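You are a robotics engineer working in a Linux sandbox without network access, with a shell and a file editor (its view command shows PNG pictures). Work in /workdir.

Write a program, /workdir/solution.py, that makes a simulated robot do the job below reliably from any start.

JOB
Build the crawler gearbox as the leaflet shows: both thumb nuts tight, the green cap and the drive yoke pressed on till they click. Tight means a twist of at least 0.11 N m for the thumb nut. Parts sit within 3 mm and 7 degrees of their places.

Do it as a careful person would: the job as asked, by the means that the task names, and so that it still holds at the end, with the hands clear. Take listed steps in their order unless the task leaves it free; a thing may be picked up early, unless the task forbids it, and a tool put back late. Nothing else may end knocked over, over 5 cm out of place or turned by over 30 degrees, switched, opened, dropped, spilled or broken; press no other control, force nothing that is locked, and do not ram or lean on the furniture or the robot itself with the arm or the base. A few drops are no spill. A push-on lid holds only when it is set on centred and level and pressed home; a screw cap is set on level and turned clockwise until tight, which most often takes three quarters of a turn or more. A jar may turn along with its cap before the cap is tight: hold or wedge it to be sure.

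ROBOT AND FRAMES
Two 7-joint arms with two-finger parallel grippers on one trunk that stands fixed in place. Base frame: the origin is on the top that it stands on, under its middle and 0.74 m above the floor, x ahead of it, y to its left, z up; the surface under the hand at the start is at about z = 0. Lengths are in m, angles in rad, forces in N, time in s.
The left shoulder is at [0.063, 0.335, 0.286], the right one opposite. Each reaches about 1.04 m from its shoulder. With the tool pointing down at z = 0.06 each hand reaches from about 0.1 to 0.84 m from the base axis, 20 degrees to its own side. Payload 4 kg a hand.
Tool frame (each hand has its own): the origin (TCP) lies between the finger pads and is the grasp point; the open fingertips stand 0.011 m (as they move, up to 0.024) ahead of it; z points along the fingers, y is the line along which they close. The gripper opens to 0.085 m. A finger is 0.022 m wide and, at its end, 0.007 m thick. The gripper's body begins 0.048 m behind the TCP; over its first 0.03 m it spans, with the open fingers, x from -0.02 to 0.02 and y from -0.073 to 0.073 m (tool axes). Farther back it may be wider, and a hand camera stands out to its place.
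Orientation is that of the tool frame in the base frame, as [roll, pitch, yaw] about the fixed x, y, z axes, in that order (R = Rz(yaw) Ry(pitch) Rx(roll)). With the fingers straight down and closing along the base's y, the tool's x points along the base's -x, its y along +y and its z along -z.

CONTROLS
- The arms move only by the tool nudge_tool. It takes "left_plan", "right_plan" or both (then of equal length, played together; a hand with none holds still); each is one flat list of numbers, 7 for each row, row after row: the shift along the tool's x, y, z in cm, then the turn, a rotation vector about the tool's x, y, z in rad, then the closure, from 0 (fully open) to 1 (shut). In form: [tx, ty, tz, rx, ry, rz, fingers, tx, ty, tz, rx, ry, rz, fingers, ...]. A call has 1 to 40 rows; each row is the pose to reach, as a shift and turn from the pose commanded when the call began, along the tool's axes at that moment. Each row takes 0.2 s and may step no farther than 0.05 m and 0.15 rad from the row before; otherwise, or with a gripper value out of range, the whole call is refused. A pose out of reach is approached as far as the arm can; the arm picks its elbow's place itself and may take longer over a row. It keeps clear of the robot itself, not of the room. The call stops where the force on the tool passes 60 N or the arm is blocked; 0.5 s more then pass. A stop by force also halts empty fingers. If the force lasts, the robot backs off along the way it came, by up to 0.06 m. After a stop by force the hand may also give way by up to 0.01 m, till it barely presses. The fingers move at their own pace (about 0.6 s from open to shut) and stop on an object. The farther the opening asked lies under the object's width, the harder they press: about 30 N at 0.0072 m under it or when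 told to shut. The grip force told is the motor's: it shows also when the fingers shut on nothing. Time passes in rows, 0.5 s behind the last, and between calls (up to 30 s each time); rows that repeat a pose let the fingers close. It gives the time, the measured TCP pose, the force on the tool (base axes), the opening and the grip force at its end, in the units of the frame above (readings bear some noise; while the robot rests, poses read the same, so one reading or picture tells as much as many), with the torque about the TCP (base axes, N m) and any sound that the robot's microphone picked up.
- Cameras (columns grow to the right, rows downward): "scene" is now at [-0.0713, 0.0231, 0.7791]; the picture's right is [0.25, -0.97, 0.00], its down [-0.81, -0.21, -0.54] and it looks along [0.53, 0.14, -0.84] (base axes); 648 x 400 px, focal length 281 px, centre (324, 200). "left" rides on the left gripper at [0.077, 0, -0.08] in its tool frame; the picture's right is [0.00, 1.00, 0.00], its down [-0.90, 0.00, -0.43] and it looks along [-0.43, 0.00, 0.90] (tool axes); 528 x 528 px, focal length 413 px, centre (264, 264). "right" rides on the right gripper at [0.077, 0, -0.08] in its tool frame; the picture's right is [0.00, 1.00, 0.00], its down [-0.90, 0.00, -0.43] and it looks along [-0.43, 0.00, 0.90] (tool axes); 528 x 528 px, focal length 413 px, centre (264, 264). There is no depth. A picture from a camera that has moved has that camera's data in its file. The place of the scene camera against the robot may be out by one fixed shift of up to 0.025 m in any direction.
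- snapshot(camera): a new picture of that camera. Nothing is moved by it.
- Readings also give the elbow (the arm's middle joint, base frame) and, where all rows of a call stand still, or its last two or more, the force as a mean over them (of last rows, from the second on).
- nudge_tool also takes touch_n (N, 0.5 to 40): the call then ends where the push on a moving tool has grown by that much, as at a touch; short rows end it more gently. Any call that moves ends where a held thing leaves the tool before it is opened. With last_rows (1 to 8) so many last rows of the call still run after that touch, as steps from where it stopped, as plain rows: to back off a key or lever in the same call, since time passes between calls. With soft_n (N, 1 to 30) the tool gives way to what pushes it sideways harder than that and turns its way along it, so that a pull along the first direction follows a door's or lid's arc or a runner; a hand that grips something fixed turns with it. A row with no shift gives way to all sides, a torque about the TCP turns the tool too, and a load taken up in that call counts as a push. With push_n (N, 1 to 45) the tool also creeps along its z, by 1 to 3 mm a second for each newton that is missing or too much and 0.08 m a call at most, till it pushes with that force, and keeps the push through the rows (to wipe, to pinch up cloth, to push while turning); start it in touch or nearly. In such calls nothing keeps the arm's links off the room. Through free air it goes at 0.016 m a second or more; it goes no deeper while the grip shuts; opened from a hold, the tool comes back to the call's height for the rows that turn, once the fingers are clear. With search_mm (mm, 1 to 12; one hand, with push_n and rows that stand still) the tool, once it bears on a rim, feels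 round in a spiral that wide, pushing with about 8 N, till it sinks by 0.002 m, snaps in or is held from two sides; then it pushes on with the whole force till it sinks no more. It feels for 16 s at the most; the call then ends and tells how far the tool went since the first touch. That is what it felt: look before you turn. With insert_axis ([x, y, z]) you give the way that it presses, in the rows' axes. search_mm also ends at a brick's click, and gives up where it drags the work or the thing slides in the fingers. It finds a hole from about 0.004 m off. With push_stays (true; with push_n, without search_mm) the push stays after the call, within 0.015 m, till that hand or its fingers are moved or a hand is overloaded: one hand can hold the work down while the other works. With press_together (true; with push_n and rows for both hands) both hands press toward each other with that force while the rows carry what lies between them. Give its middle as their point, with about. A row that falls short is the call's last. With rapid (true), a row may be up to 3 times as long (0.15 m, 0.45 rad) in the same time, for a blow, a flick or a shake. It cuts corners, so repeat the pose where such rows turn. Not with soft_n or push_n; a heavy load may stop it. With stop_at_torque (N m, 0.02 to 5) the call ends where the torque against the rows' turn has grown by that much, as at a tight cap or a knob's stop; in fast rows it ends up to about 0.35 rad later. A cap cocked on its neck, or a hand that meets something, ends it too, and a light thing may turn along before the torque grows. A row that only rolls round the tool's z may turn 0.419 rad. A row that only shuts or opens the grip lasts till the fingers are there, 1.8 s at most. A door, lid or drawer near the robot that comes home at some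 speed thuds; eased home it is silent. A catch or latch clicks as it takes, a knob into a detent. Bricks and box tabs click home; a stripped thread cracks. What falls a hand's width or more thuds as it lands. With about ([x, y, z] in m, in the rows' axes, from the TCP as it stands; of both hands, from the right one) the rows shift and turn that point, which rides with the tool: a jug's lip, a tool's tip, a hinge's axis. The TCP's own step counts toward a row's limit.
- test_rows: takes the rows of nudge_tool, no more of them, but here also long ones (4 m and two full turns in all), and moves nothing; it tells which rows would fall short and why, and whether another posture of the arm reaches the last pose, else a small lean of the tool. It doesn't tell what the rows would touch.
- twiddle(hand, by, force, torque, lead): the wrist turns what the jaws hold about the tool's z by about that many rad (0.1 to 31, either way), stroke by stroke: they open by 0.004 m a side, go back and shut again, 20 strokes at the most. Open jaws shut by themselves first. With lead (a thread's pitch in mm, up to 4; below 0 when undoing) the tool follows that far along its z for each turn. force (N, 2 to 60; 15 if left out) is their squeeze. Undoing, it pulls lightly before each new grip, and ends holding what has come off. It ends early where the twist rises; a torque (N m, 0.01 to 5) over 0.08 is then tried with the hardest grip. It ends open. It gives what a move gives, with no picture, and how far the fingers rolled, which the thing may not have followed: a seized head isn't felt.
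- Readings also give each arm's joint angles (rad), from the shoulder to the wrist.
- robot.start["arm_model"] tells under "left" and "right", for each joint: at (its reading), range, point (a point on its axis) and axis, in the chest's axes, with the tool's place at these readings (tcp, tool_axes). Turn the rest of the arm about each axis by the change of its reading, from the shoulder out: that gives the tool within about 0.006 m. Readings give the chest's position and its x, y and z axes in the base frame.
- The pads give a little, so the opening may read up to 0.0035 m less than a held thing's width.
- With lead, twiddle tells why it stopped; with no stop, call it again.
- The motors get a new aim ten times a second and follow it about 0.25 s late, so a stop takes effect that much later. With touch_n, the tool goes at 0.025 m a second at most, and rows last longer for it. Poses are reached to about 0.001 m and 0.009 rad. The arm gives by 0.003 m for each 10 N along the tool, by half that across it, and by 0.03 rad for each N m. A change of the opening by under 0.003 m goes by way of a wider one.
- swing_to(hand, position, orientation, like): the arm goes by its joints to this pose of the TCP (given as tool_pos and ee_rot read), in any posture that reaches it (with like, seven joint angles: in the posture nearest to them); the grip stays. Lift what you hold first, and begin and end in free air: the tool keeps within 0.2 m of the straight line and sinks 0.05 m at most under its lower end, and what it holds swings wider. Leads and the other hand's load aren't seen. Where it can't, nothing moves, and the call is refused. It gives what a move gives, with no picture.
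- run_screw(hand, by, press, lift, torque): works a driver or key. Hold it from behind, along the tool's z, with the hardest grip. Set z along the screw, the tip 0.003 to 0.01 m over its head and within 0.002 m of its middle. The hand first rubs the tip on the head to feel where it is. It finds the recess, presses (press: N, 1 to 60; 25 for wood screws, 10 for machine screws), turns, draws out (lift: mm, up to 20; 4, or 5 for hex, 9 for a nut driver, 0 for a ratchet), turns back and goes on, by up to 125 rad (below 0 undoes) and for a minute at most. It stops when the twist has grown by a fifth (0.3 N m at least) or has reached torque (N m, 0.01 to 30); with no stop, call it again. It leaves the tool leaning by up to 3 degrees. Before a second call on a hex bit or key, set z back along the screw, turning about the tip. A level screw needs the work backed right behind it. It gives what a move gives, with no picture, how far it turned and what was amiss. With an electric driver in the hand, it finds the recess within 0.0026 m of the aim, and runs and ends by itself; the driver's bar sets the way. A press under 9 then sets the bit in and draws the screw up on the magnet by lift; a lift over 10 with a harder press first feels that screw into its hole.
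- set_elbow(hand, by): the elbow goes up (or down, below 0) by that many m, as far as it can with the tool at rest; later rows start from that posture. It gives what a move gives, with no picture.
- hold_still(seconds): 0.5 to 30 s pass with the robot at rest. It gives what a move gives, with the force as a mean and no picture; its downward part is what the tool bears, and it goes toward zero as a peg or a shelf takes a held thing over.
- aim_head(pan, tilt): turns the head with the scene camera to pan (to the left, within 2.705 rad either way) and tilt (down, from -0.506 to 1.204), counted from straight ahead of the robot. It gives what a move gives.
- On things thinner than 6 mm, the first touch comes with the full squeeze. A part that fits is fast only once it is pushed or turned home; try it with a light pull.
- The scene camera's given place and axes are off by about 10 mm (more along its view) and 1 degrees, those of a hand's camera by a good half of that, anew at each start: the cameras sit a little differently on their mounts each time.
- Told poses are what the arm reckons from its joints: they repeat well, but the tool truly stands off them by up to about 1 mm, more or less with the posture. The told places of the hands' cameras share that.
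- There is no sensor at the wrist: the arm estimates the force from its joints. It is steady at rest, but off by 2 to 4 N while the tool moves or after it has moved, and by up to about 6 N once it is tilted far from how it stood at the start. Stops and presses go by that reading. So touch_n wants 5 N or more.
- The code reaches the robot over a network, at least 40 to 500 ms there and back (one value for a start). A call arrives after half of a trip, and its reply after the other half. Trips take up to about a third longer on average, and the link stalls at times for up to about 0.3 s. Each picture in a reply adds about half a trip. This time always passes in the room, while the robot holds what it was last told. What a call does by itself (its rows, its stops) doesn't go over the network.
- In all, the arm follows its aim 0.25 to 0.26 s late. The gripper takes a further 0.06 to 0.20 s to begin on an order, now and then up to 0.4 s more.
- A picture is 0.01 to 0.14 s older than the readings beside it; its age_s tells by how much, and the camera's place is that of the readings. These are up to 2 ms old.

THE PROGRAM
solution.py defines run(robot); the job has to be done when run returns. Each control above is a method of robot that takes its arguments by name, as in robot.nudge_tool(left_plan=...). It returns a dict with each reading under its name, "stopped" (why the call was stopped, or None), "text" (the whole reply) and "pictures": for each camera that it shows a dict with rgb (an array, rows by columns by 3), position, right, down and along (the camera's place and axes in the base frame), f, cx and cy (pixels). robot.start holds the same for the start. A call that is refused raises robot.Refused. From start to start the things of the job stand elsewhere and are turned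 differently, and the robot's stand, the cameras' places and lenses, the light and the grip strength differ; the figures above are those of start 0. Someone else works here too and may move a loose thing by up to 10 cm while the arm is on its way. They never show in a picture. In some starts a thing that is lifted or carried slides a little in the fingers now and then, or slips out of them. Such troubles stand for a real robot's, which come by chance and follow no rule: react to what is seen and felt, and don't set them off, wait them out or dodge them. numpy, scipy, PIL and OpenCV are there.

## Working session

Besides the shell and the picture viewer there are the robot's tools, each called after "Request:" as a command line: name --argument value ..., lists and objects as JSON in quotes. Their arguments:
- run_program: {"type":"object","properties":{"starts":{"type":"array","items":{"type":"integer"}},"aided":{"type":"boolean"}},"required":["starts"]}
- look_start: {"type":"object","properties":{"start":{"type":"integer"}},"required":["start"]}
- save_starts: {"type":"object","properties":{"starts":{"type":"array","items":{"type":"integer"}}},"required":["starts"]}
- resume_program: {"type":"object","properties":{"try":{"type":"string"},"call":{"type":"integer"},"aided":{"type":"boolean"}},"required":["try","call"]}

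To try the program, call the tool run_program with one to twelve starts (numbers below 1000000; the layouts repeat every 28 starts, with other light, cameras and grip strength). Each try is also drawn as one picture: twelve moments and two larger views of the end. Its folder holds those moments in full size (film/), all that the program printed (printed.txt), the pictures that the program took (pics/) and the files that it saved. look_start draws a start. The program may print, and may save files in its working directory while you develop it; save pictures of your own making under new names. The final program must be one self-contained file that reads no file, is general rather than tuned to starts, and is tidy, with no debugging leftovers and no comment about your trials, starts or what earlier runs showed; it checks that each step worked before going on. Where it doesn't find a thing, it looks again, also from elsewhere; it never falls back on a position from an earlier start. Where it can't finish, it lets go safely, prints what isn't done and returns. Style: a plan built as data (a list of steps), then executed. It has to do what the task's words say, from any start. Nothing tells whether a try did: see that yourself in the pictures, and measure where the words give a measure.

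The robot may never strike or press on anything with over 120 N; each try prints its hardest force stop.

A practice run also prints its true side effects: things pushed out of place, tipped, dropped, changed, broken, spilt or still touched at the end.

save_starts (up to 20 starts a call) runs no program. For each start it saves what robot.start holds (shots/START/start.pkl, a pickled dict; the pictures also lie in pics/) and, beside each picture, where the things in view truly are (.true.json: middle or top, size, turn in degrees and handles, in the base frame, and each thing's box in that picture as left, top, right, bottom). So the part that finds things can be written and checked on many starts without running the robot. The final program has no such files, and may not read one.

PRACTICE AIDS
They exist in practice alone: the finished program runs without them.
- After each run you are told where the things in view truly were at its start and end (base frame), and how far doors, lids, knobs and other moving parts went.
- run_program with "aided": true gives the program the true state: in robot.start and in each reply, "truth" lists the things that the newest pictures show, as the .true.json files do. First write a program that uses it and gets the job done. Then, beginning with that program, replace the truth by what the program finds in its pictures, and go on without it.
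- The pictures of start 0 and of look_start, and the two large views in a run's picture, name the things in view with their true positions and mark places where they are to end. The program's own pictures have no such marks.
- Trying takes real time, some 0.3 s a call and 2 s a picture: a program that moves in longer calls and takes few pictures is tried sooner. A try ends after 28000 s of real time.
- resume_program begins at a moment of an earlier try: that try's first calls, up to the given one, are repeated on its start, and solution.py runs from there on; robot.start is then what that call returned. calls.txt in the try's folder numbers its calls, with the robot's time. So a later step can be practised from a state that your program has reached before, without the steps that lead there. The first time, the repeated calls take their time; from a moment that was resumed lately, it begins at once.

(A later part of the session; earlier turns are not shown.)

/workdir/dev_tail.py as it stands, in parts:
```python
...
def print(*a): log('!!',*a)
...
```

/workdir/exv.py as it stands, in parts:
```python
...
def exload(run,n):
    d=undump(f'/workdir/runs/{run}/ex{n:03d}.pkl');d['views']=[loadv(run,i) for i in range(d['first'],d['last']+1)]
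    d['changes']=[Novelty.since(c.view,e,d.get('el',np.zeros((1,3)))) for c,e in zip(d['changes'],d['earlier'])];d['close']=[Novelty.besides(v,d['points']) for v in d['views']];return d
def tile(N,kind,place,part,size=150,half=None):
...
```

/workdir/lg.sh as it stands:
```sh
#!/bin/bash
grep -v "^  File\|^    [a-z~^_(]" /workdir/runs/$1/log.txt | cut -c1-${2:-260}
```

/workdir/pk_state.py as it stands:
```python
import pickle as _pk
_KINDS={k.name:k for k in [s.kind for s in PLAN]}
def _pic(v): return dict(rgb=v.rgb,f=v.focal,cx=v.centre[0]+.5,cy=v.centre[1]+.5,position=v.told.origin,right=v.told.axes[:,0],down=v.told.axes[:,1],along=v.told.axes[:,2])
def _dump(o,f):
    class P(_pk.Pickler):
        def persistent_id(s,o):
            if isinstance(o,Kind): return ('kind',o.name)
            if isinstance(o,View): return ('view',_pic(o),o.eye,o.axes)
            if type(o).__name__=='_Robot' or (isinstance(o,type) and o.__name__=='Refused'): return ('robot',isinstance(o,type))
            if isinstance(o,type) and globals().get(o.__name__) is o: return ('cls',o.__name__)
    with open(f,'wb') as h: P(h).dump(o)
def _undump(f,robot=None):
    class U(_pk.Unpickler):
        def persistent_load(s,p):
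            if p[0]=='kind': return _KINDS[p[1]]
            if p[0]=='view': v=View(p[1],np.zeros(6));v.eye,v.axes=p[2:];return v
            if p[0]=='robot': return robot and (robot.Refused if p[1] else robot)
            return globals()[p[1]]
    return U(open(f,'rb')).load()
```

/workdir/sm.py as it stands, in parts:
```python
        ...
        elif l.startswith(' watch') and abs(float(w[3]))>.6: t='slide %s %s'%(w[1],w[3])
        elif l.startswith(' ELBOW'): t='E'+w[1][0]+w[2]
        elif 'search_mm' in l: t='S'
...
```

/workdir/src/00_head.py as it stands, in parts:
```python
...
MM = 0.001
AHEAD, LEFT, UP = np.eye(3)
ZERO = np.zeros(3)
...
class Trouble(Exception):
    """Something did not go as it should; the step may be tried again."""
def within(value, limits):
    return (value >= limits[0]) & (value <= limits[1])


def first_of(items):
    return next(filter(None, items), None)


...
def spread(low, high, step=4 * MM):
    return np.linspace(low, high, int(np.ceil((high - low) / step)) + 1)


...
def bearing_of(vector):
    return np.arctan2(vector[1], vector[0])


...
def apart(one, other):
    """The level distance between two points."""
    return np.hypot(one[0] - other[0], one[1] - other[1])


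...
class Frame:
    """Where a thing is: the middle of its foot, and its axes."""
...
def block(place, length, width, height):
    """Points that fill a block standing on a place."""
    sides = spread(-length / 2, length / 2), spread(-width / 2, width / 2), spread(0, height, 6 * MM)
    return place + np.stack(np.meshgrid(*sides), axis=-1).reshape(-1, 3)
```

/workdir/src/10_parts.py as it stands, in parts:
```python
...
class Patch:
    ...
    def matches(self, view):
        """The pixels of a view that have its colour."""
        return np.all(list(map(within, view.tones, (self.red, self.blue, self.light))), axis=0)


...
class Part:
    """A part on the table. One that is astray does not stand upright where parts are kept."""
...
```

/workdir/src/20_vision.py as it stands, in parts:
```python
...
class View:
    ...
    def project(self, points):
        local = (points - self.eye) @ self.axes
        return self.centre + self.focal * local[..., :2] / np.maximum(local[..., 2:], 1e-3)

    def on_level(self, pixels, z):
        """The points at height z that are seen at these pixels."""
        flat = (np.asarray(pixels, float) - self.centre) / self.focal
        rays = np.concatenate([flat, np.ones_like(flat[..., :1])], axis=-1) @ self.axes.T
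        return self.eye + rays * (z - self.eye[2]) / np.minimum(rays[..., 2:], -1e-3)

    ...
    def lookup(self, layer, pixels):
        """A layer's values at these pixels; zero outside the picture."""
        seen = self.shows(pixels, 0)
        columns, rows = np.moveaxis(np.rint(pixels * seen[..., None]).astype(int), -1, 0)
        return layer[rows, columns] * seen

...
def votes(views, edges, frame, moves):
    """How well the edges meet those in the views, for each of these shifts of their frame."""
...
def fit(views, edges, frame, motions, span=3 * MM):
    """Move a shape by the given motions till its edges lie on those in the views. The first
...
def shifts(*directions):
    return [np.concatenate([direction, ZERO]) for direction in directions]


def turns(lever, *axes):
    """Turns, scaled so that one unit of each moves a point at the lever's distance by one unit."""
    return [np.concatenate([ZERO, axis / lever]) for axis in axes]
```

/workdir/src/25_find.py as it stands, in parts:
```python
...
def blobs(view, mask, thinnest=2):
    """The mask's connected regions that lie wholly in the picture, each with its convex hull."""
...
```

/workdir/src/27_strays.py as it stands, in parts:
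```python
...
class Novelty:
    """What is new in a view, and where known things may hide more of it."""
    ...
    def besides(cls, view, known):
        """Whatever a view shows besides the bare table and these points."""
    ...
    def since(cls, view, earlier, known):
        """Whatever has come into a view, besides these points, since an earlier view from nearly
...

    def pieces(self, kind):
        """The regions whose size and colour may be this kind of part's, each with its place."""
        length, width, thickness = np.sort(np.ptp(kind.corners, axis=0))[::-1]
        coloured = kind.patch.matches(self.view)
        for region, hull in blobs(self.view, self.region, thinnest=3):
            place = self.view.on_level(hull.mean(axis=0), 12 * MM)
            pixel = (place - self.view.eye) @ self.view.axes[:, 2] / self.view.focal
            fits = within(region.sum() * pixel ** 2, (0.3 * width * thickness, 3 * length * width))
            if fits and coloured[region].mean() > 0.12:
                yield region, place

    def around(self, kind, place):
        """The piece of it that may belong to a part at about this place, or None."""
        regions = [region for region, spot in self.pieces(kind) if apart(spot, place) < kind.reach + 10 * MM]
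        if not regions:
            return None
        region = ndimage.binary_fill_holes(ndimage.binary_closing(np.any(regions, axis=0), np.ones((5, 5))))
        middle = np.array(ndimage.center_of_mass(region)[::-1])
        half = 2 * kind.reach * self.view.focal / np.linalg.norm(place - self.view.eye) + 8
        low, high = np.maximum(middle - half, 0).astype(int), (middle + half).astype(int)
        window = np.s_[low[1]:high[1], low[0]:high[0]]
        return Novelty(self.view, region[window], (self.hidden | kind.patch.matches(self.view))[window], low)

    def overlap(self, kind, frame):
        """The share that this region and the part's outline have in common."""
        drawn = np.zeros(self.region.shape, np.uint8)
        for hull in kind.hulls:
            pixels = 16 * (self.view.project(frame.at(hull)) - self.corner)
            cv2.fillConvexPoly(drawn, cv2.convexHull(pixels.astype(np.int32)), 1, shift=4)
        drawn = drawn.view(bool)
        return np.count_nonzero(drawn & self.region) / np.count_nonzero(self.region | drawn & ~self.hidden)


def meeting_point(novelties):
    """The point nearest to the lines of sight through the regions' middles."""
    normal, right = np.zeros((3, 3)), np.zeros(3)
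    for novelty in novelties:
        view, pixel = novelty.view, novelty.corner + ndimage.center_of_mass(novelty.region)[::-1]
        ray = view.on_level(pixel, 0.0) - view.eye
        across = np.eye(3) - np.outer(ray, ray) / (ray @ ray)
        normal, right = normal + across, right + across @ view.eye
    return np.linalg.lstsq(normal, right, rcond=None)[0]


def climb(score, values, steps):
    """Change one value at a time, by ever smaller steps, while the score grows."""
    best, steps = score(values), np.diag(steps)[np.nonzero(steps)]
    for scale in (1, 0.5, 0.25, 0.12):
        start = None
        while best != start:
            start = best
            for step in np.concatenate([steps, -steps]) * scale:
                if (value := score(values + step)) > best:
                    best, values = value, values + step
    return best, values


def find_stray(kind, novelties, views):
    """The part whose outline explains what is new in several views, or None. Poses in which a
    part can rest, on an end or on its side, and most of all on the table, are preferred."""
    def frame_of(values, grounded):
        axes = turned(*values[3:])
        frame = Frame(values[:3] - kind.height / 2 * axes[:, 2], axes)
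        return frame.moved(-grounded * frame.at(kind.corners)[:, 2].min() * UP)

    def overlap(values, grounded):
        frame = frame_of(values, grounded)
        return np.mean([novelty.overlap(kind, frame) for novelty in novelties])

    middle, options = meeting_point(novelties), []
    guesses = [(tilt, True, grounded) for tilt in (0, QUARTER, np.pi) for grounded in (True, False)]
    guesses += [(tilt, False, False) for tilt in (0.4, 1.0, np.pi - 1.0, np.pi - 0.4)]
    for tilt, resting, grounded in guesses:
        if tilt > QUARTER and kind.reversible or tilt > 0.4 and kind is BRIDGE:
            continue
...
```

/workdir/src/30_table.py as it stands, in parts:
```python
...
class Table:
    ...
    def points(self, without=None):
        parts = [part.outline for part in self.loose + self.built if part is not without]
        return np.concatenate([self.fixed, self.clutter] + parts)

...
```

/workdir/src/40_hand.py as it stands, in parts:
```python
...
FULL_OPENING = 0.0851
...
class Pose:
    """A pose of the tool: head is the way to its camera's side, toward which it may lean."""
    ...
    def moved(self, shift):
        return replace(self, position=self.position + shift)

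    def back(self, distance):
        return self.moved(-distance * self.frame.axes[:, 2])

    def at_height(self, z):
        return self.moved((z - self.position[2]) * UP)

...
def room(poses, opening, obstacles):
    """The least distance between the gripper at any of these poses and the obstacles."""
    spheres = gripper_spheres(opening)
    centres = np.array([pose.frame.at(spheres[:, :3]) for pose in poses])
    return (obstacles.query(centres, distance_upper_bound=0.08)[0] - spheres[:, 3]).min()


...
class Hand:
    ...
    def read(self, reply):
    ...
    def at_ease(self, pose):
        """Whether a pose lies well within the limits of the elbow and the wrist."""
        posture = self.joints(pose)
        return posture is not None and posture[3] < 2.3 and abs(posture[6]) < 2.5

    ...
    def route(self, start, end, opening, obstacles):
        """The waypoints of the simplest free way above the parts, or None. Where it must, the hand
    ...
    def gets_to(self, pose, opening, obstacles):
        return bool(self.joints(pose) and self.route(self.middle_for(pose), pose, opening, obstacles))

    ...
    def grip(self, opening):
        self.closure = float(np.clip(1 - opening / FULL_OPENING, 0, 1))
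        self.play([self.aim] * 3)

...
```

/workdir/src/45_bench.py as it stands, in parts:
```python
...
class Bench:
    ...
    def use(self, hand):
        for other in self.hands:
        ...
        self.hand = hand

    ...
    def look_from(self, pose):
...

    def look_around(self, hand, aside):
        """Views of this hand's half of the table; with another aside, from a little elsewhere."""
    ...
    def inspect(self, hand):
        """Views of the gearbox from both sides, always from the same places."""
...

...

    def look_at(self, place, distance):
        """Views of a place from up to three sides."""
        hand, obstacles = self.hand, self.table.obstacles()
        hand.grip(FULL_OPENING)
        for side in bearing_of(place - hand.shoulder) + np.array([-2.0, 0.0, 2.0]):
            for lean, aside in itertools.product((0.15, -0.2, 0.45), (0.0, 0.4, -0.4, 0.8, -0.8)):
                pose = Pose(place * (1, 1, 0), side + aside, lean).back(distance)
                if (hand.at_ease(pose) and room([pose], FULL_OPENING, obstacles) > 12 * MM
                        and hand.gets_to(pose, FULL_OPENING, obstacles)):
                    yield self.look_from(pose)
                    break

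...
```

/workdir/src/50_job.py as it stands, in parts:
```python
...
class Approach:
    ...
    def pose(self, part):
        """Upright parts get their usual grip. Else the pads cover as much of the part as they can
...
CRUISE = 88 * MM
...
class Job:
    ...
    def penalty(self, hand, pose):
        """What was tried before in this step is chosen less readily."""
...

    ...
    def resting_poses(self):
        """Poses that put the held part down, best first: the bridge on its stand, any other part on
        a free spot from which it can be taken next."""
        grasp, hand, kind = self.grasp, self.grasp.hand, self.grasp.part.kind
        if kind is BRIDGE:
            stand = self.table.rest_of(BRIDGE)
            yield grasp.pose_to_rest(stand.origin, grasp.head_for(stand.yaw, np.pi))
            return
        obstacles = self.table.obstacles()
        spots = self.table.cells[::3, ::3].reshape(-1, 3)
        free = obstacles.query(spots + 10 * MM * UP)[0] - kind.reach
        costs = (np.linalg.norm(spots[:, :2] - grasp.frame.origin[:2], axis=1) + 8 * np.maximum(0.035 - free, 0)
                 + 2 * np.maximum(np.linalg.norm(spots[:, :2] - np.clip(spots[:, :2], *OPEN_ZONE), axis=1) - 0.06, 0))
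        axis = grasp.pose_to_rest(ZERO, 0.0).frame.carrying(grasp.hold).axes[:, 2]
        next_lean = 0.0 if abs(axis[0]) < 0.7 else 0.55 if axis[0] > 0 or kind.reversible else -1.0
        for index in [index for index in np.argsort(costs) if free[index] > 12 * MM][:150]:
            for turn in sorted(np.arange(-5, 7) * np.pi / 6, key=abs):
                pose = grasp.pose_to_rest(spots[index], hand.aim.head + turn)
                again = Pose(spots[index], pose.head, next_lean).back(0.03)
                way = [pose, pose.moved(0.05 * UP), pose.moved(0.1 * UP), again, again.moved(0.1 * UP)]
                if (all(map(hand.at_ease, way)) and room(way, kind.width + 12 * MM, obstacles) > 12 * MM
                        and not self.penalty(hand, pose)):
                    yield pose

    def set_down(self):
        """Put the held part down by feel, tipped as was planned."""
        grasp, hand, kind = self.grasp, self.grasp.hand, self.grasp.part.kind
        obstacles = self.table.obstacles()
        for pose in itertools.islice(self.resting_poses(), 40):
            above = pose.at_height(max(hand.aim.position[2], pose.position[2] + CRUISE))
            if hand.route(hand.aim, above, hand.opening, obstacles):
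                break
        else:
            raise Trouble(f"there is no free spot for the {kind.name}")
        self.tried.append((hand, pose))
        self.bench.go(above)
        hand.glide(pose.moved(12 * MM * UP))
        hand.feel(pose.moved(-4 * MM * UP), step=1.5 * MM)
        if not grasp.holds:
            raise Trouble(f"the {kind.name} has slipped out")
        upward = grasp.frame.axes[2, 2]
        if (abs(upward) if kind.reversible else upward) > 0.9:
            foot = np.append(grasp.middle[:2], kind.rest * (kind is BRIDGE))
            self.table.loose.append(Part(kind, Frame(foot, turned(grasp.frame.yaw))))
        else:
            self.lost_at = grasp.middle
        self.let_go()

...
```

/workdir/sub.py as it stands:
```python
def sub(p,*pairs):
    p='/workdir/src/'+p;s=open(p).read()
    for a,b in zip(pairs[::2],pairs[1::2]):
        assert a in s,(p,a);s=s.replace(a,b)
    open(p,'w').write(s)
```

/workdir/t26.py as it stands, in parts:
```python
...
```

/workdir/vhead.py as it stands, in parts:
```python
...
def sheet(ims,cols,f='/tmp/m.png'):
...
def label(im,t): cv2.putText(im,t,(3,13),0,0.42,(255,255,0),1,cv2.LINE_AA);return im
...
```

```bash
cd /workdir && python3 - <<'E'
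from sub import sub
s=open('src/27_strays.py').read()
a=s.index('    def pieces');b=s.index('    def overlap')
s=s[:a]+'''    def pieces(self, kind):
        """The regions whose size and colour may be this kind of part's, each with its middle."""
        length, width, thickness = np.sort(np.ptp(kind.corners, axis=0))[::-1]
        coloured = kind.patch.matches(self.view)
        for region, hull in blobs(self.view, self.region, thinnest=3):
            middle = hull.mean(axis=0)
            pixel = (self.view.on_level(middle, 20 * MM) - self.view.eye) @ self.view.axes[:, 2] / self.view.focal
            fits = within(region.sum() * pixel ** 2, (0.3 * width * thickness, 3.5 * length * width))
            if fits and coloured[region].mean() > 0.12:
                yield region, middle

    def around(self, kind, place):
        """The piece of it that may belong to a part at about this place, or None."""
        spot, scale = self.view.project(place), self.view.focal / np.linalg.norm(place - self.view.eye)
        regions = [region for region, middle in self.pieces(kind) if apart(middle, spot) < (kind.reach + 0.012) * scale]
        if not regions:
            return None
        region = ndimage.binary_fill_holes(ndimage.binary_closing(np.any(regions, axis=0), np.ones((5, 5))))
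        middle, half = np.array(ndimage.center_of_mass(region)[::-1]), 2 * kind.reach * scale + 8
        low, high = np.maximum(middle - half, 0).astype(int), (middle + half).astype(int)
        window = np.s_[low[1]:high[1], low[0]:high[0]]
        return Novelty(self.view, region[window], (self.hidden | kind.patch.matches(self.view))[window], low)

    @property
    def middle(self):
        return self.corner + ndimage.center_of_mass(self.region)[::-1]

'''+s[b:]
a=s.index('def meeting_point');b=s.index('def climb')
s=s[:a]+'''def places_of(kind, novelties):
    """Where the pieces that may be such a part lie: at the height at which other views agree."""
    for novelty in novelties:
        for _, middle in novelty.pieces(kind):
            ray = novelty.view.on_level(middle, spread(4 * MM, 84 * MM)[:, None])
            support = sum(other.view.lookup(other.region, other.view.project(ray)).astype(int)
                          for other in novelties if other is not novelty)
            yield np.median(ray[support == support.max()], axis=0) if support.any() else ray[2]


def meeting_point(novelties):
    """The point nearest to the lines of sight through the regions' middles."""
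    normal, right = np.zeros((3, 3)), np.zeros(3)
    for novelty in novelties:
        ray = novelty.view.on_level(novelty.middle, 0.0) - novelty.view.eye
        across = np.eye(3) - np.outer(ray, ray) / (ray @ ray)
        normal, right = normal + across, right + across @ novelty.view.eye
    return np.linalg.lstsq(normal, right, rcond=None)[0]


def find_by_edges(kind, novelties, views):
    """The part, more or less upright, whose edges show where the views have something new, or None."""
    novelty = max(novelties, key=lambda novelty: novelty.region.sum())
    ray = novelty.view.on_level(novelty.middle, kind.height / 2 + spread(0, 76 * MM, 2 * MM)[:, None])
    feet = (ray[:, None] + block(ZERO, 6 * MM, 6 * MM, 0)).reshape(-1, 3) - kind.height / 2 * UP
    frame = Frame(feet[0], np.eye(3))
    frame = frame.moved(feet[votes(views, kind.edges, frame, feet - feet[0]).argmax()] - feet[0])
    upright, share = fit(views, kind.edges, frame, shifts(AHEAD, LEFT, UP))
    frame, motions = upright, shifts(AHEAD, LEFT, UP) + turns(kind.width / 2, AHEAD, LEFT)
    for _ in range(3):
        frame, tilted_share = fit(views, kind.edges, frame, motions, 0)
    astray = tilted_share > share + 0.12
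    if not astray:
        frame = upright.moved(-upright.origin[2] * UP * (abs(upright.origin[2]) < 2.5 * MM))
    if max(share, tilted_share) > 0.6 and frame.origin[2] > -1 * MM and novelty.overlap(kind, frame) > 0.5:
        return Part(kind, frame, astray=astray, examined=True)
    return None


'''+s[b:]
s=s.replace('def find_stray(','def find_by_outline(')
s=s.rstrip('\n')+'''


def find_stray(kind, novelties, views):
    """A fallen part. Edges tell best where it is, but not which end is up where both look alike."""
    by_edges = novelties and len(views) > 1 and not (kind.signs or kind.rest) and find_by_edges(kind, novelties, views)
    return by_edges or (find_by_outline(kind, novelties, views) if len(novelties) > 1 else None)


'''
open('src/27_strays.py','w').write(s)

s=open('src/45_bench.py').read()
a=s.index('    def look_at')
s=s[:a]+'''    def vantages(self, hand, place):
        """Poses from which a hand can look at a place closely, from up to three sides."""
        obstacles = self.table.obstacles()

        def free(pose):
            return (hand.at_ease(pose) and room([pose], FULL_OPENING, obstacles) > 12 * MM
                    and hand.gets_to(pose, FULL_OPENING, obstacles))

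        choices = list(itertools.product((0.115, 0.17), (0.15, -0.2, 0.45), (0.0, 0.4, -0.4, 0.8, -0.8)))
        sides = [(Pose(place, side + aside, lean).back(distance) for distance, lean, aside in choices)
                 for side in bearing_of(place - hand.shoulder) + np.array([-2.0, 0.0, 2.0])]
        return list(filter(None, (first_of(filter(free, poses)) for poses in sides)))

    def leads(self, kind, near, changes):
        """Places where a missing part may lie: what has changed on and around the gearbox, the
        place where it was last, and what has changed on the rest of the table."""
        def nearest_of(novelties):
            places = filter(self.table.covers, places_of(kind, novelties))
            return sorted(places, key=lambda place: apart(place, near))[:4]

        yield from nearest_of(changes)
        yield np.append(near[:2], 12 * MM)
        known = np.concatenate([part.outline for part in self.table.loose + self.table.built + self.table.rests])
        for hand in sorted(self.hands, key=lambda hand: -hand.sign * near[1]):
            aside, earlier = self.overviews[hand]
            views = self.look_around(hand, aside)
            yield from nearest_of([Novelty.since(view, old, known) for view, old in zip(views, earlier)])

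    def seek(self, kind, near):
        """Find a part that has fallen or was moved, on the gearbox or on the table, and list it."""
        changes = [Novelty.since(view, earlier, self.earlier_loose)
                   for view, earlier in zip(self.inspect(self.inspector), self.earlier)]
        examined = []
        for place in self.leads(kind, near, changes):
            if all(np.linalg.norm(place - other) > 12 * MM for other in examined):
                examined.append(place)
                if part := self.examine(kind, place, changes):
                    self.table.loose.append(part)
                    return

    def examine(self, kind, place, changes):
        """Look closely at a place; gives the part of this kind that lies there, or None."""
        options = [(hand, self.vantages(hand, place)) for hand in self.hands]
        hand, poses = max(options, key=lambda option: (len(option[1]), option[0] is self.inspector))
        self.use(hand)
        hand.grip(FULL_OPENING)
        views, changes = [self.look_from(pose) for pose in poses], changes * (hand is self.inspector)
        novelties = [Novelty.besides(view, self.table.points()) for view in views] + changes
        return find_stray(kind, list(filter(None, (novelty.around(kind, place) for novelty in novelties))), views)


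'''
open('src/45_bench.py','w').write(s)
sub('50_job.py','''        for index in [index for index in np.argsort(costs) if free[index] > 12 * MM][:150]:
''','''        for index in [index for index in np.argsort(costs) if free[index] > 12 * MM and costs[index] < 0.6]:
''','''                way = [pose, pose.moved(0.05 * UP), pose.moved(0.1 * UP), again, again.moved(0.1 * UP)]
                if (all(map(hand.at_ease, way)) and room(way, kind.width + 12 * MM, obstacles) > 12 * MM
                        and not self.penalty(hand, pose)):
''','''                way, next_way = ([end.moved(z * UP) for z in (0.0, 0.05, 0.1)] for end in (pose, again))
                if (all(map(hand.at_ease, way)) and any(all(map(other.at_ease, next_way)) for other in self.bench.hands)
                        and room(way + next_way, kind.width + 12 * MM, obstacles) > 12 * MM
                        and not self.penalty(hand, pose)):
''','''        for pose in itertools.islice(self.resting_poses(), 40):
            above = pose.at_height(max(hand.aim.position[2], pose.position[2] + CRUISE))
            if hand.route(hand.aim, above, hand.opening, obstacles):
                break
        else:
            raise Trouble(f"there is no free spot for the {kind.name}")
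''','''        for pose in itertools.chain(itertools.islice(self.resting_poses(), 60), [grasp.approach.pose(grasp.part)]):
            above = pose.at_height(max(hand.aim.position[2], pose.position[2] + CRUISE))
            if hand.route(hand.aim, above, hand.opening, obstacles):
                break
''')
E
python3 t26.py 024_start41 14 | head -4; cat > t23.py <<'E'
from exv import *
import time
ims=[]
for a in sys.argv[1:]:
    r,n=a.split(':');d=exload(r,int(n));k=d['kind'];t=time.time()
    P=[p for p in places_of(k,d['changes'])];V=d['changes'][0].view
    P=[p for p in P if any(apart(c.view.project(p),c.view.project(d['place']))<12 for c in d['changes'])]
    if P: d['place']=P[0]
    N=[x for x in (x.around(k,d['place']) for x in d['close']+d['changes']*d['same']) if x]
    p=find_stray(k,N,d['views'])
    print(a,k.name,d['place']*1000,len(d['views']),len(N),p and '%s t%.2f a%d ov%s sh%.2f'%(p.middle*1000,np.arccos(min(1,p.frame.axes[2,2])),p.astray,np.array([x.overlap(k,p.frame) for x in N]),fit(d['views'],k.edges,p.frame,shifts(AHEAD,LEFT),0)[1]),'%.1fs'%(time.time()-t))
    L=(d['close']+d['changes'])[:5];ims+=[label(tile(x,k,d['place'],p),a[-7:] if not i else '') for i,x in enumerate(L)]+[np.zeros((150,150,3),np.uint8)]*(5-len(L))
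sheet(ims,5)
E
python3 t23.py 024_start33:{127,137} 024_start35:{53,58,133} 024_start32:{125,128} 024_start39:{91,94} 024_start37:40 024_start29:124 023_start7:{34,77} 024_start34:112
```

```text
left 4.974188368183839 0.65 [0.04 0.25 0.  ]
start [0.06 0.18 0.12] [np.float64(1.434250912561882), np.float64(0.5265320265318418), 0.0, np.float64(2.2029255967541905), np.float64(-0.08677729546363697), np.float64(1.0599593203594604), np.float64(-0.05739642624460201)] 0.014025735794521842
0 [160.44 178.54  27.43] -0.26 3
[ 60.44 181.7  120.  ] True 14.0
024_start33:127 bearing [294.76 189.75  12.  ] 3 3 [296.54 189.84   3.5 ] t0.00 a0 ov[0.83 0.82 0.81] sh0.99 0.1s
024_start33:137 bearing [299.99  31.14  12.  ] 3 4 [299.25  42.21   3.5 ] t0.00 a0 ov[0.83 0.86 0.84 0.54] sh1.00 0.2s
024_start35:53 bearing [343.06 101.41  12.  ] 3 3 [353.21  99.55   3.5 ] t0.00 a0 ov[0.77 0.78 0.86] sh0.87 0.1s
024_start35:58 bearing [320.   119.75  12.  ] 3 3 [318.8  120.43   3.5 ] t0.00 a0 ov[0.86 0.84 0.85] sh0.97 0.1s
024_start35:133 bearing [204.6  169.35  12.  ] 3 3 [212.08 175.09   3.5 ] t0.00 a0 ov[0.66 0.83 0.71] sh0.76 0.1s
024_start32:125 bearing [232.68  38.76  52.  ] 3 2 [233.69  39.17  51.58] t0.22 a1 ov[0.87 0.86] sh0.87 0.1s
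024_start32:128 bearing [232.68  38.76  52.  ] 3 2 [233.67  39.11  51.76] t0.23 a1 ov[0.87 0.86] sh0.86 0.1s
024_start39:91 spacer [272.85  86.28  66.  ] 3 4 [273.95  84.54  67.2 ] t0.53 a1 ov[0.96 0.91 0.82 0.92] sh0.38 0.4s
024_start39:94 spacer [272.85  86.28  66.  ] 3 4 [274.69  84.02  67.17] t0.58 a1 ov[0.92 0.99 0.76 0.88] sh0.26 0.4s
024_start37:40 bearing [140.98 107.76  12.  ] 3 3 [139.   109.99   3.5 ] t0.00 a0 ov[0.95 0.84 0.7 ] sh0.98 0.1s
024_start29:124 bearing [443.69 302.9   12.  ] 3 3 [447.37 303.14   3.5 ] t0.00 a0 ov[0.84 0.85 0.85] sh0.99 0.1s
023_start7:34 bearing [178.56 -10.58  20.  ] 3 5 [171.66  -8.71   3.5 ] t0.00 a0 ov[0.86 0.85 0.82 0.81 0.94] sh0.97 0.2s
023_start7:77 short shaft [230.01 -28.73  24.  ] 3 2 [233.28 -18.38  26.34] t1.57 a1 ov[0.74 0.8 ] sh0.47 0.2s
024_start34:112 bearing [227.34  -5.01  12.  ] 3 0 None 0.0s
```

```bash
cd /workdir && sed -i "s/        elif l.startswith(' ELBOW'): t='E'+w\[1\]\[0\]+w\[2\]/        elif l.startswith(' ELBOW') and int(w[2])>125: t='E'+w[1][0]+w[2]/" sm.py; W=9000 python3 sm.py 024_start33 024_start35 | sed -n '/^  1[2-9]/p' | cut -c1-700 | tail -9; grep -B2 -A1 "stopped in row 9" runs/024_start34/log.txt | grep -v TOUCH | cut -c1-260 | tail -5; ./lg.sh 024_start35 200 | sed -n '/STEP 13/,/seek/p'; W=9000 python3 sm.py 024_start39 | tail -2 | cut -c850-1500; grep -h "ELBOW" runs/024_*/log.txt | awk '$3>125' | cut -c1-140 | head
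```

```text
  13: A R h-0.52 l0.25 t0.00 s12 #1028; put [199 225 27] h-0.52 l0.25; 
  14: A R h0.00 l0.25 t0.00 s12 #1092; put [168 195 27] h0.00 l0.25; 
  19: END call 1374;
  12: A L h-2.62 l0.25 t0.00 s12 #814; put [396 -89 27] h-2.62 l0.25; 
  13: !fingers did not close on bearing; seek v128; ex v133 [212 175 6] t0.38 y1.83 a1; A L h-1.31 l0.25 t0.38 s12 #937; put [291 114 23] h-1.31 l0.63; DROP bearing [289 119 65]; !left hand did not get there: test; seek v136; ex v141 [290 120 5] t0.45 y1.16 a1; A L h1.16 l0.00 t-0.45 s12 #1004; put [318 29 24] h0.64 l-0.45; 
  14: A R h-0.26 l0.25 t0.00 s12 #1059; put [213 225 27] h-0.26 l0.25; DROP bearing [225 -80 72]; !right hand did not get there: test; 
  15: <thud>; DROP thumb nut [106 103 89]; !right hand did not get there: test; seek v157; ex v161[107 103 12]-; ex v167 [79 117 8] t0.00 y0.30 a0; 
  18: DROP drive yoke [276 -114 93]; !left hand did not get there: test; seek v188; ex v193 [279 -116 8] t1.57 y-1.00 a1; A L h-0.74 l0.65 t-1.57 s6 #1412; put [314 -190 25] h-1.26 l-0.92; 
  19: END call 1515;
 ELBOW left 81 [244.4  97.2 127. ] h-0.68 l-0.00 [199.  290.  680.9] [177.1 276.1 686.9]
  #813 set_elbow {'by': 0.2} t1297 [244.4  97.  126.9] F [-0.7, -0.9, 0.6] M [0.25, -0.05, -0.1] w33.7 left hand out of reach, approached as far as the arm can: row 1
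  #814 nudge_tool {} t1300 [346.8 270.7 128.6] F [-0.1, -0.9, -0.4] M [0.18, -0.03, -0.11] w33.7 the left upper arm leant on something, up to 32 N | stops so far: 1 | stopped in row 9: the arm was blocked (upper arm on something outside)
!! first upper bearing: the left hand did not get there: stopped in row 9 (left hand): the arm was blocked (upper arm on something outside); the commanded pose is now the measured one
  #815 nudge_tool {} t1301 [346.7 271.  128.4] F [-0.1, -1.2, -0.5] M [0.17, -0.13, -0.12] w33.7 the left upper arm leant on something, up to 13 N | stops so far: 1
STEP 13 middle upper bearing call 877
 approach bearing [203.8 171.    0. ] right head 1.57 lean 0.00 turn 0.00 slack 12 call 877
 located v128 [204.6 169.3   0. ] yaw 0.000 shares 1.00 1.00
  #897 nudge_tool {} t1546 [204.7 169.6  30.1] F [-0.3, 0.2, -0.4] M [0.15, 0.1, -0.04] w0.0 stopped in row 3: the held thing left the tool
!! middle upper bearing: the fingers did not close on the bearing
 seek bearing [204.6 169.3   3.5] v128

A R h2.36 l-0.30 t0.80 s12 #955; !fingers did not close on spacer; seek v134; ex v139[290 119 12]-; ex v142 [291 63 110] t0.80 y-0.79 a1; A L h-0.79 l0.00 t-0.80 s12 #1029; !fingers did not close on spacer; seek v142; ex v147[290 118 12]-; ex v150 [290 64 110] t0.74 y-0.74 a1; A R h-0.74 l0.00 t-0.74 s12 #1088; !fingers did not close on spacer; seek v150; ex v155[290 120 12]-; ex v158[247 114 12]-; ex v161[290 64 12]-; ex v168[268 65 12]-; ex v171[272 97 12]-; ex v178[263 131 12]-; S; S; S; !first spacer does not go on; put [335 164 30] h-1.58 l0.00; S; S; S; !first spacer does not go on; put [335 165 30] h-2.10 l0.00; S; S; S; !first spacer d
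 ELBOW left 142 [180.8  67.6 122.5] h-1.96 l-0.11 [243.  304.  664.2] [170.9 277.9 688. ]
 ELBOW left 152 [165.6 104.4 122.8] h3.05 l-0.20 [263.  313.  653.9] [148.9 252.1 689.9]
```

```bash
cd /workdir; ls; wc -l src/*; cat build.sh; cat dev_tail.py
```

```text
ba.py
ba2.py
ba3.py
base0.py
base1.py
build.sh
col.py
crop.py
dev_tail.py
dims.py
dims2.py
exv.py
find1.py
lg.sh
lib0.py
montage.py
old
ortho.py
pics
pk.py
pk_state.py
pool.py
runs
shots
sm.py
solution.py
src
start0
sub.py
t10.py
t11.py
t12.py
t13.py
t14.py
t15.py
t16.py
t17.py
t18.py
t19.py
t2.py
t20.py
t21.py
t22.py
t23.py
t24.py
t25.py
t26.py
t3.py
t4.py
t5.py
t6.py
t7.py
t8.py
t9.py
t_feat.py
t_find.py
t_map.py
vhead.py
  119 src/00_head.py
  200 src/10_parts.py
  170 src/20_vision.py
  172 src/25_find.py
  166 src/27_strays.py
  100 src/30_table.py
  262 src/40_hand.py
  149 src/45_bench.py
  424 src/50_job.py
    8 src/90_run.py
 1770 total
#!/bin/bash
# build.sh [dev LAST [DROP-expr(i,step) [SEED [RESUME [extra code]]]]]
cd /workdir; cat src/*.py > solution.py
if [ "$1" = dev ]; then echo "LAST=${2:-20};DROP=lambda i,step:${3:-0};SEED=${4:-0};RESUME='$5';$6" >> solution.py; cat pk_state.py dev_tail.py >> solution.py; fi
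python3 -c "import ast;ast.parse(open('solution.py').read())"; python3 -m pyflakes solution.py 2>/dev/null | head
# ---- dev tail ----
import os as _os, traceback as _tb, time as _time
np.set_printoptions(precision=1, suppress=True, linewidth=200)
_S={'n':0,'calls':0,'tag':'init','job':None,'drop':None}
def log(*a):
    with open('log.txt','a') as f: _print(*a,file=f)
_print=print
def print(*a): log('!!',*a)
class _Robot:
    def __init__(s,r): s._r=r;s.start=r.start;s.Refused=r.Refused
    def __getattr__(s,name):
        f=getattr(s._r,name)
        def g(**k):
            _S['calls']+=1;r=f(**k)
            if r.get('clock',0)>3800: raise RuntimeError('dev time limit')
            if 'clock' in r and name!='snapshot':
                _S['last']=r;gr=_S['job'].grasp
                if gr and gr.holds and r[gr.hand.side+'_opening']<gr.hand.opening-0.002: log('  LOST #%d'%_S['calls'],name,'from',gr.frame.origin*1000,'to',np.array(r[gr.hand.side+'_tool_pos'])*1000,r[gr.hand.side+'_opening'])
            if name=='set_elbow': h=[h for h in _S['job'].bench.hands if h.side==k['hand']][0];log(' ELBOW',h.side,'%.0f'%(h.elbow_drift*1000),h.pose.position*1000,'h%.2f l%.2f'%(h.pose.head,h.pose.lean),h.elbow*1000,np.array(r[h.side+'_elbow'])*1000)
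            side=k.get('hand') or ('left' if 'left_plan' in k else 'right')
            opt={a:b for a,b in k.items() if a not in('left_plan','right_plan','hand','position','orientation','like','camera')}
            extra=[l for l in r['text'].split('\n') if not any(l.startswith(p) for p in('left_','right_','left joints','right joints','clock','chest','head pan'))]
            if name!='snapshot' and (extra or 'push_n' in opt):
                log('  #%d'%_S['calls'],name,opt,'t%.0f'%r['clock'],np.array(r[side+'_tool_pos'])*1000,'F',r[side+'_wrist_force'],'M',r[side+'_moment'],'w%.1f'%(r[side+'_opening']*1000),' | '.join(extra).replace('the force on the tool changed by as much as was asked; the commanded pose now lies on the row\'s line, as far along as the tool got','TOUCH').replace('; the commanded pose is now the measured one','').replace('the right tool ','').replace('the left tool ','').replace(' (right hand)','').replace(' (left hand)','')[:420])
            return r
        return g
_look=Hand.look
def look(s):
    v=_look(s);_S['n']+=1;j=_S['job'];g=j.grasp if j else None
    _pk.dump(dict(pic=_pic(v),mount=s.mount,side=s.side,tool=(s.tool.origin,s.tool.axes),base=s.base and (s.base.origin,s.base.axes),opening=s.opening,held=g and (g.part.kind.name,g.hold.origin,g.hold.axes)),open('v%03d_%s.pkl'%(_S['n'],_S['tag']),'wb'))
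    return v
Hand.look=look
_play=Hand.play
def play(s,poses,**o):
    g=_S['job'].grasp
    if _S['drop'] is not None and g and s.closure==1 and not o and g.seen is not None and poses[0] is not s.aim:
        k=_S['drop'];_S['drop']-=len(poses)
        if _S['drop']<0 and k<37:
            _S['drop']=None;ps=poses[:k+2];rows=s.rows(ps);key=list(rows)[0];a=np.array(rows[key]).reshape(-1,7);a[k:,6]=max(0,1-(s.opening+.012)/FULL_OPENING)
            a=np.concatenate([a,a[-1:],a[-1:]])[:40];r=s.read(s.robot.nudge_tool(**{key:a.ravel().tolist()}));s.aim=s.pose if r['stopped'] else ps[-1]
            log('  DROP',g.part.kind.name,g.frame.origin*1000);_play(s,[s.aim]*4);return 'test'
    return _play(s,poses,**o)
Hand.play=play
def _wrapm(cls,name,after,before=None):
    f=getattr(cls,name)
    def g(s,*a,**k):
        if before: before(s,*a)
        r=f(s,*a,**k);after(s,r,*a);return r
    setattr(cls,name,g)
_tilt=lambda F:np.arccos(np.clip(F.axes[2,2],-1,1))
_wrapm(Bench,'calibrate',lambda s,r,*a:log('cal',s.hand.side,s.hand.mount*1000,s.hand.base.origin*1000,round(s.hand.base.yaw,4)))
_wrapm(Bench,'survey',lambda s,r:log('survey',len(s.table.loose),{k:n for k in _KINDS if (n:=[np.round(p.frame.origin[:2]*1000).astype(int).tolist() for p in s.table.loose if p.kind.name==k]) is not None and len(n)!=sum(st.kind.name==k for st in PLAN)}))
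_wrapm(Bench,'seek',lambda s,r,*a:None,lambda s,k,p:log(' seek',k.name,p*1000,'v%d'%_S['n']))
_wrapm(Bench,'examine',lambda s,r,k,p,c:log(' examined v%d'%_S['n'],p*1000,r and '%s tilt %.2f yaw %.2f astray %d'%(r.middle*1000,_tilt(r.frame),wrap(r.frame.yaw),r.astray)))
_ex=Bench.examine
def _examine(s,k,p,c):
    n=_S['n'];r=_ex(s,k,p,c);_dump(dict(kind=k,place=p,changes=c,earlier=s.earlier,el=s.earlier_loose.astype(np.float32),first=n+1,last=_S['n'],points=s.table.points().astype(np.float32),part=r,same=s.hand is s.inspector),'ex%03d.pkl'%_S['n']);return r
Bench.examine=_examine
_wrapm(Job,'choose_approach',lambda s,r,p:log(' approach',p.kind.name,p.frame.origin*1000,r.hand.side,'head %.2f lean %.2f'%(wrap(r.head),r.lean),'turn %.2f slack %.0f'%(r.turn,(r.opening-p.kind.width)*1000),'call',_S['calls']))
_wrapm(Job,'locate',lambda s,r,p,a:log(' located v%d'%_S['n'],p.frame.origin*1000,'yaw %.3f'%p.frame.yaw,'shares %.2f %.2f'%tuple(s.shares)))
_wrapm(Job,'set_down',lambda s,r:log(' set_down',s.tried[-1][1].position*1000,'head %.2f lean %.2f'%(wrap(s.tried[-1][1].head),s.tried[-1][1].lean)))
_wrapm(Grasp,'watch',lambda s,r:log(' watch v%d'%_S['n'],'slide %.2f'%((s.hold.origin[2]-_S['hz'])*1000),'w%.1f'%(s.hand.opening*1000)),lambda s:_S.update(hz=s.hold.origin[2]))
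_wrapm(Job,'accept',lambda s,r,*a:log(' check v%d dz %.1f share %.2f'%(_S['n'],find_seated.last[0]*1000,find_seated.last[1]),r,'col %.2f'%find_seated.last[2]))
def _felt(s,r,*a,**k):
    g=_S['job'].grasp
    if g: log('   foot',s.base.local(g.frame.origin)*1000,'left %.1f'%(r*1000))
_wrapm(Hand,'feel',_felt)
def run(robot):
    robot=_Robot(robot);job=_S['job']=Job(robot);first=0
    try:
        if RESUME:
            job,first,_S['calls'],_S['n']=_undump(RESUME,robot);_S['job']=job
        elif not job.persist('survey',job.prepare): return
        rng=np.random.default_rng(int(abs(job.bench.hands[0].mount[0])*1e7)+SEED)
        for i,step in list(enumerate(PLAN))[first:LAST]:
            _dump((job,i,_S['calls'],_S['n']),'state%02d.pkl'%i);_S['tag']='%02d'%i;log('STEP',i,step.name,'call',_S['calls'])
            _S['drop']=int(rng.integers(2,30)) if rng.random()<DROP(i,step) else None
            if not job.persist(step.name,partial(job.attempt,step)): log('FAILED',step.name);break
        else: _dump((job,LAST,_S['calls'],_S['n']),'state%02d.pkl'%LAST);log('END call',_S['calls'])
        _S['drop']=None;job.persist('withdraw',job.withdraw)
    except Exception:
        log(_tb.format_exc()[-700:]);_print(_tb.format_exc()[-100:])
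        for h in job.bench.hands: log(h.side,h.pose.position*1000,round(h.pose.head,2),round(h.pose.lean,2),_S['last'][h.side+'_joint angles'])
```

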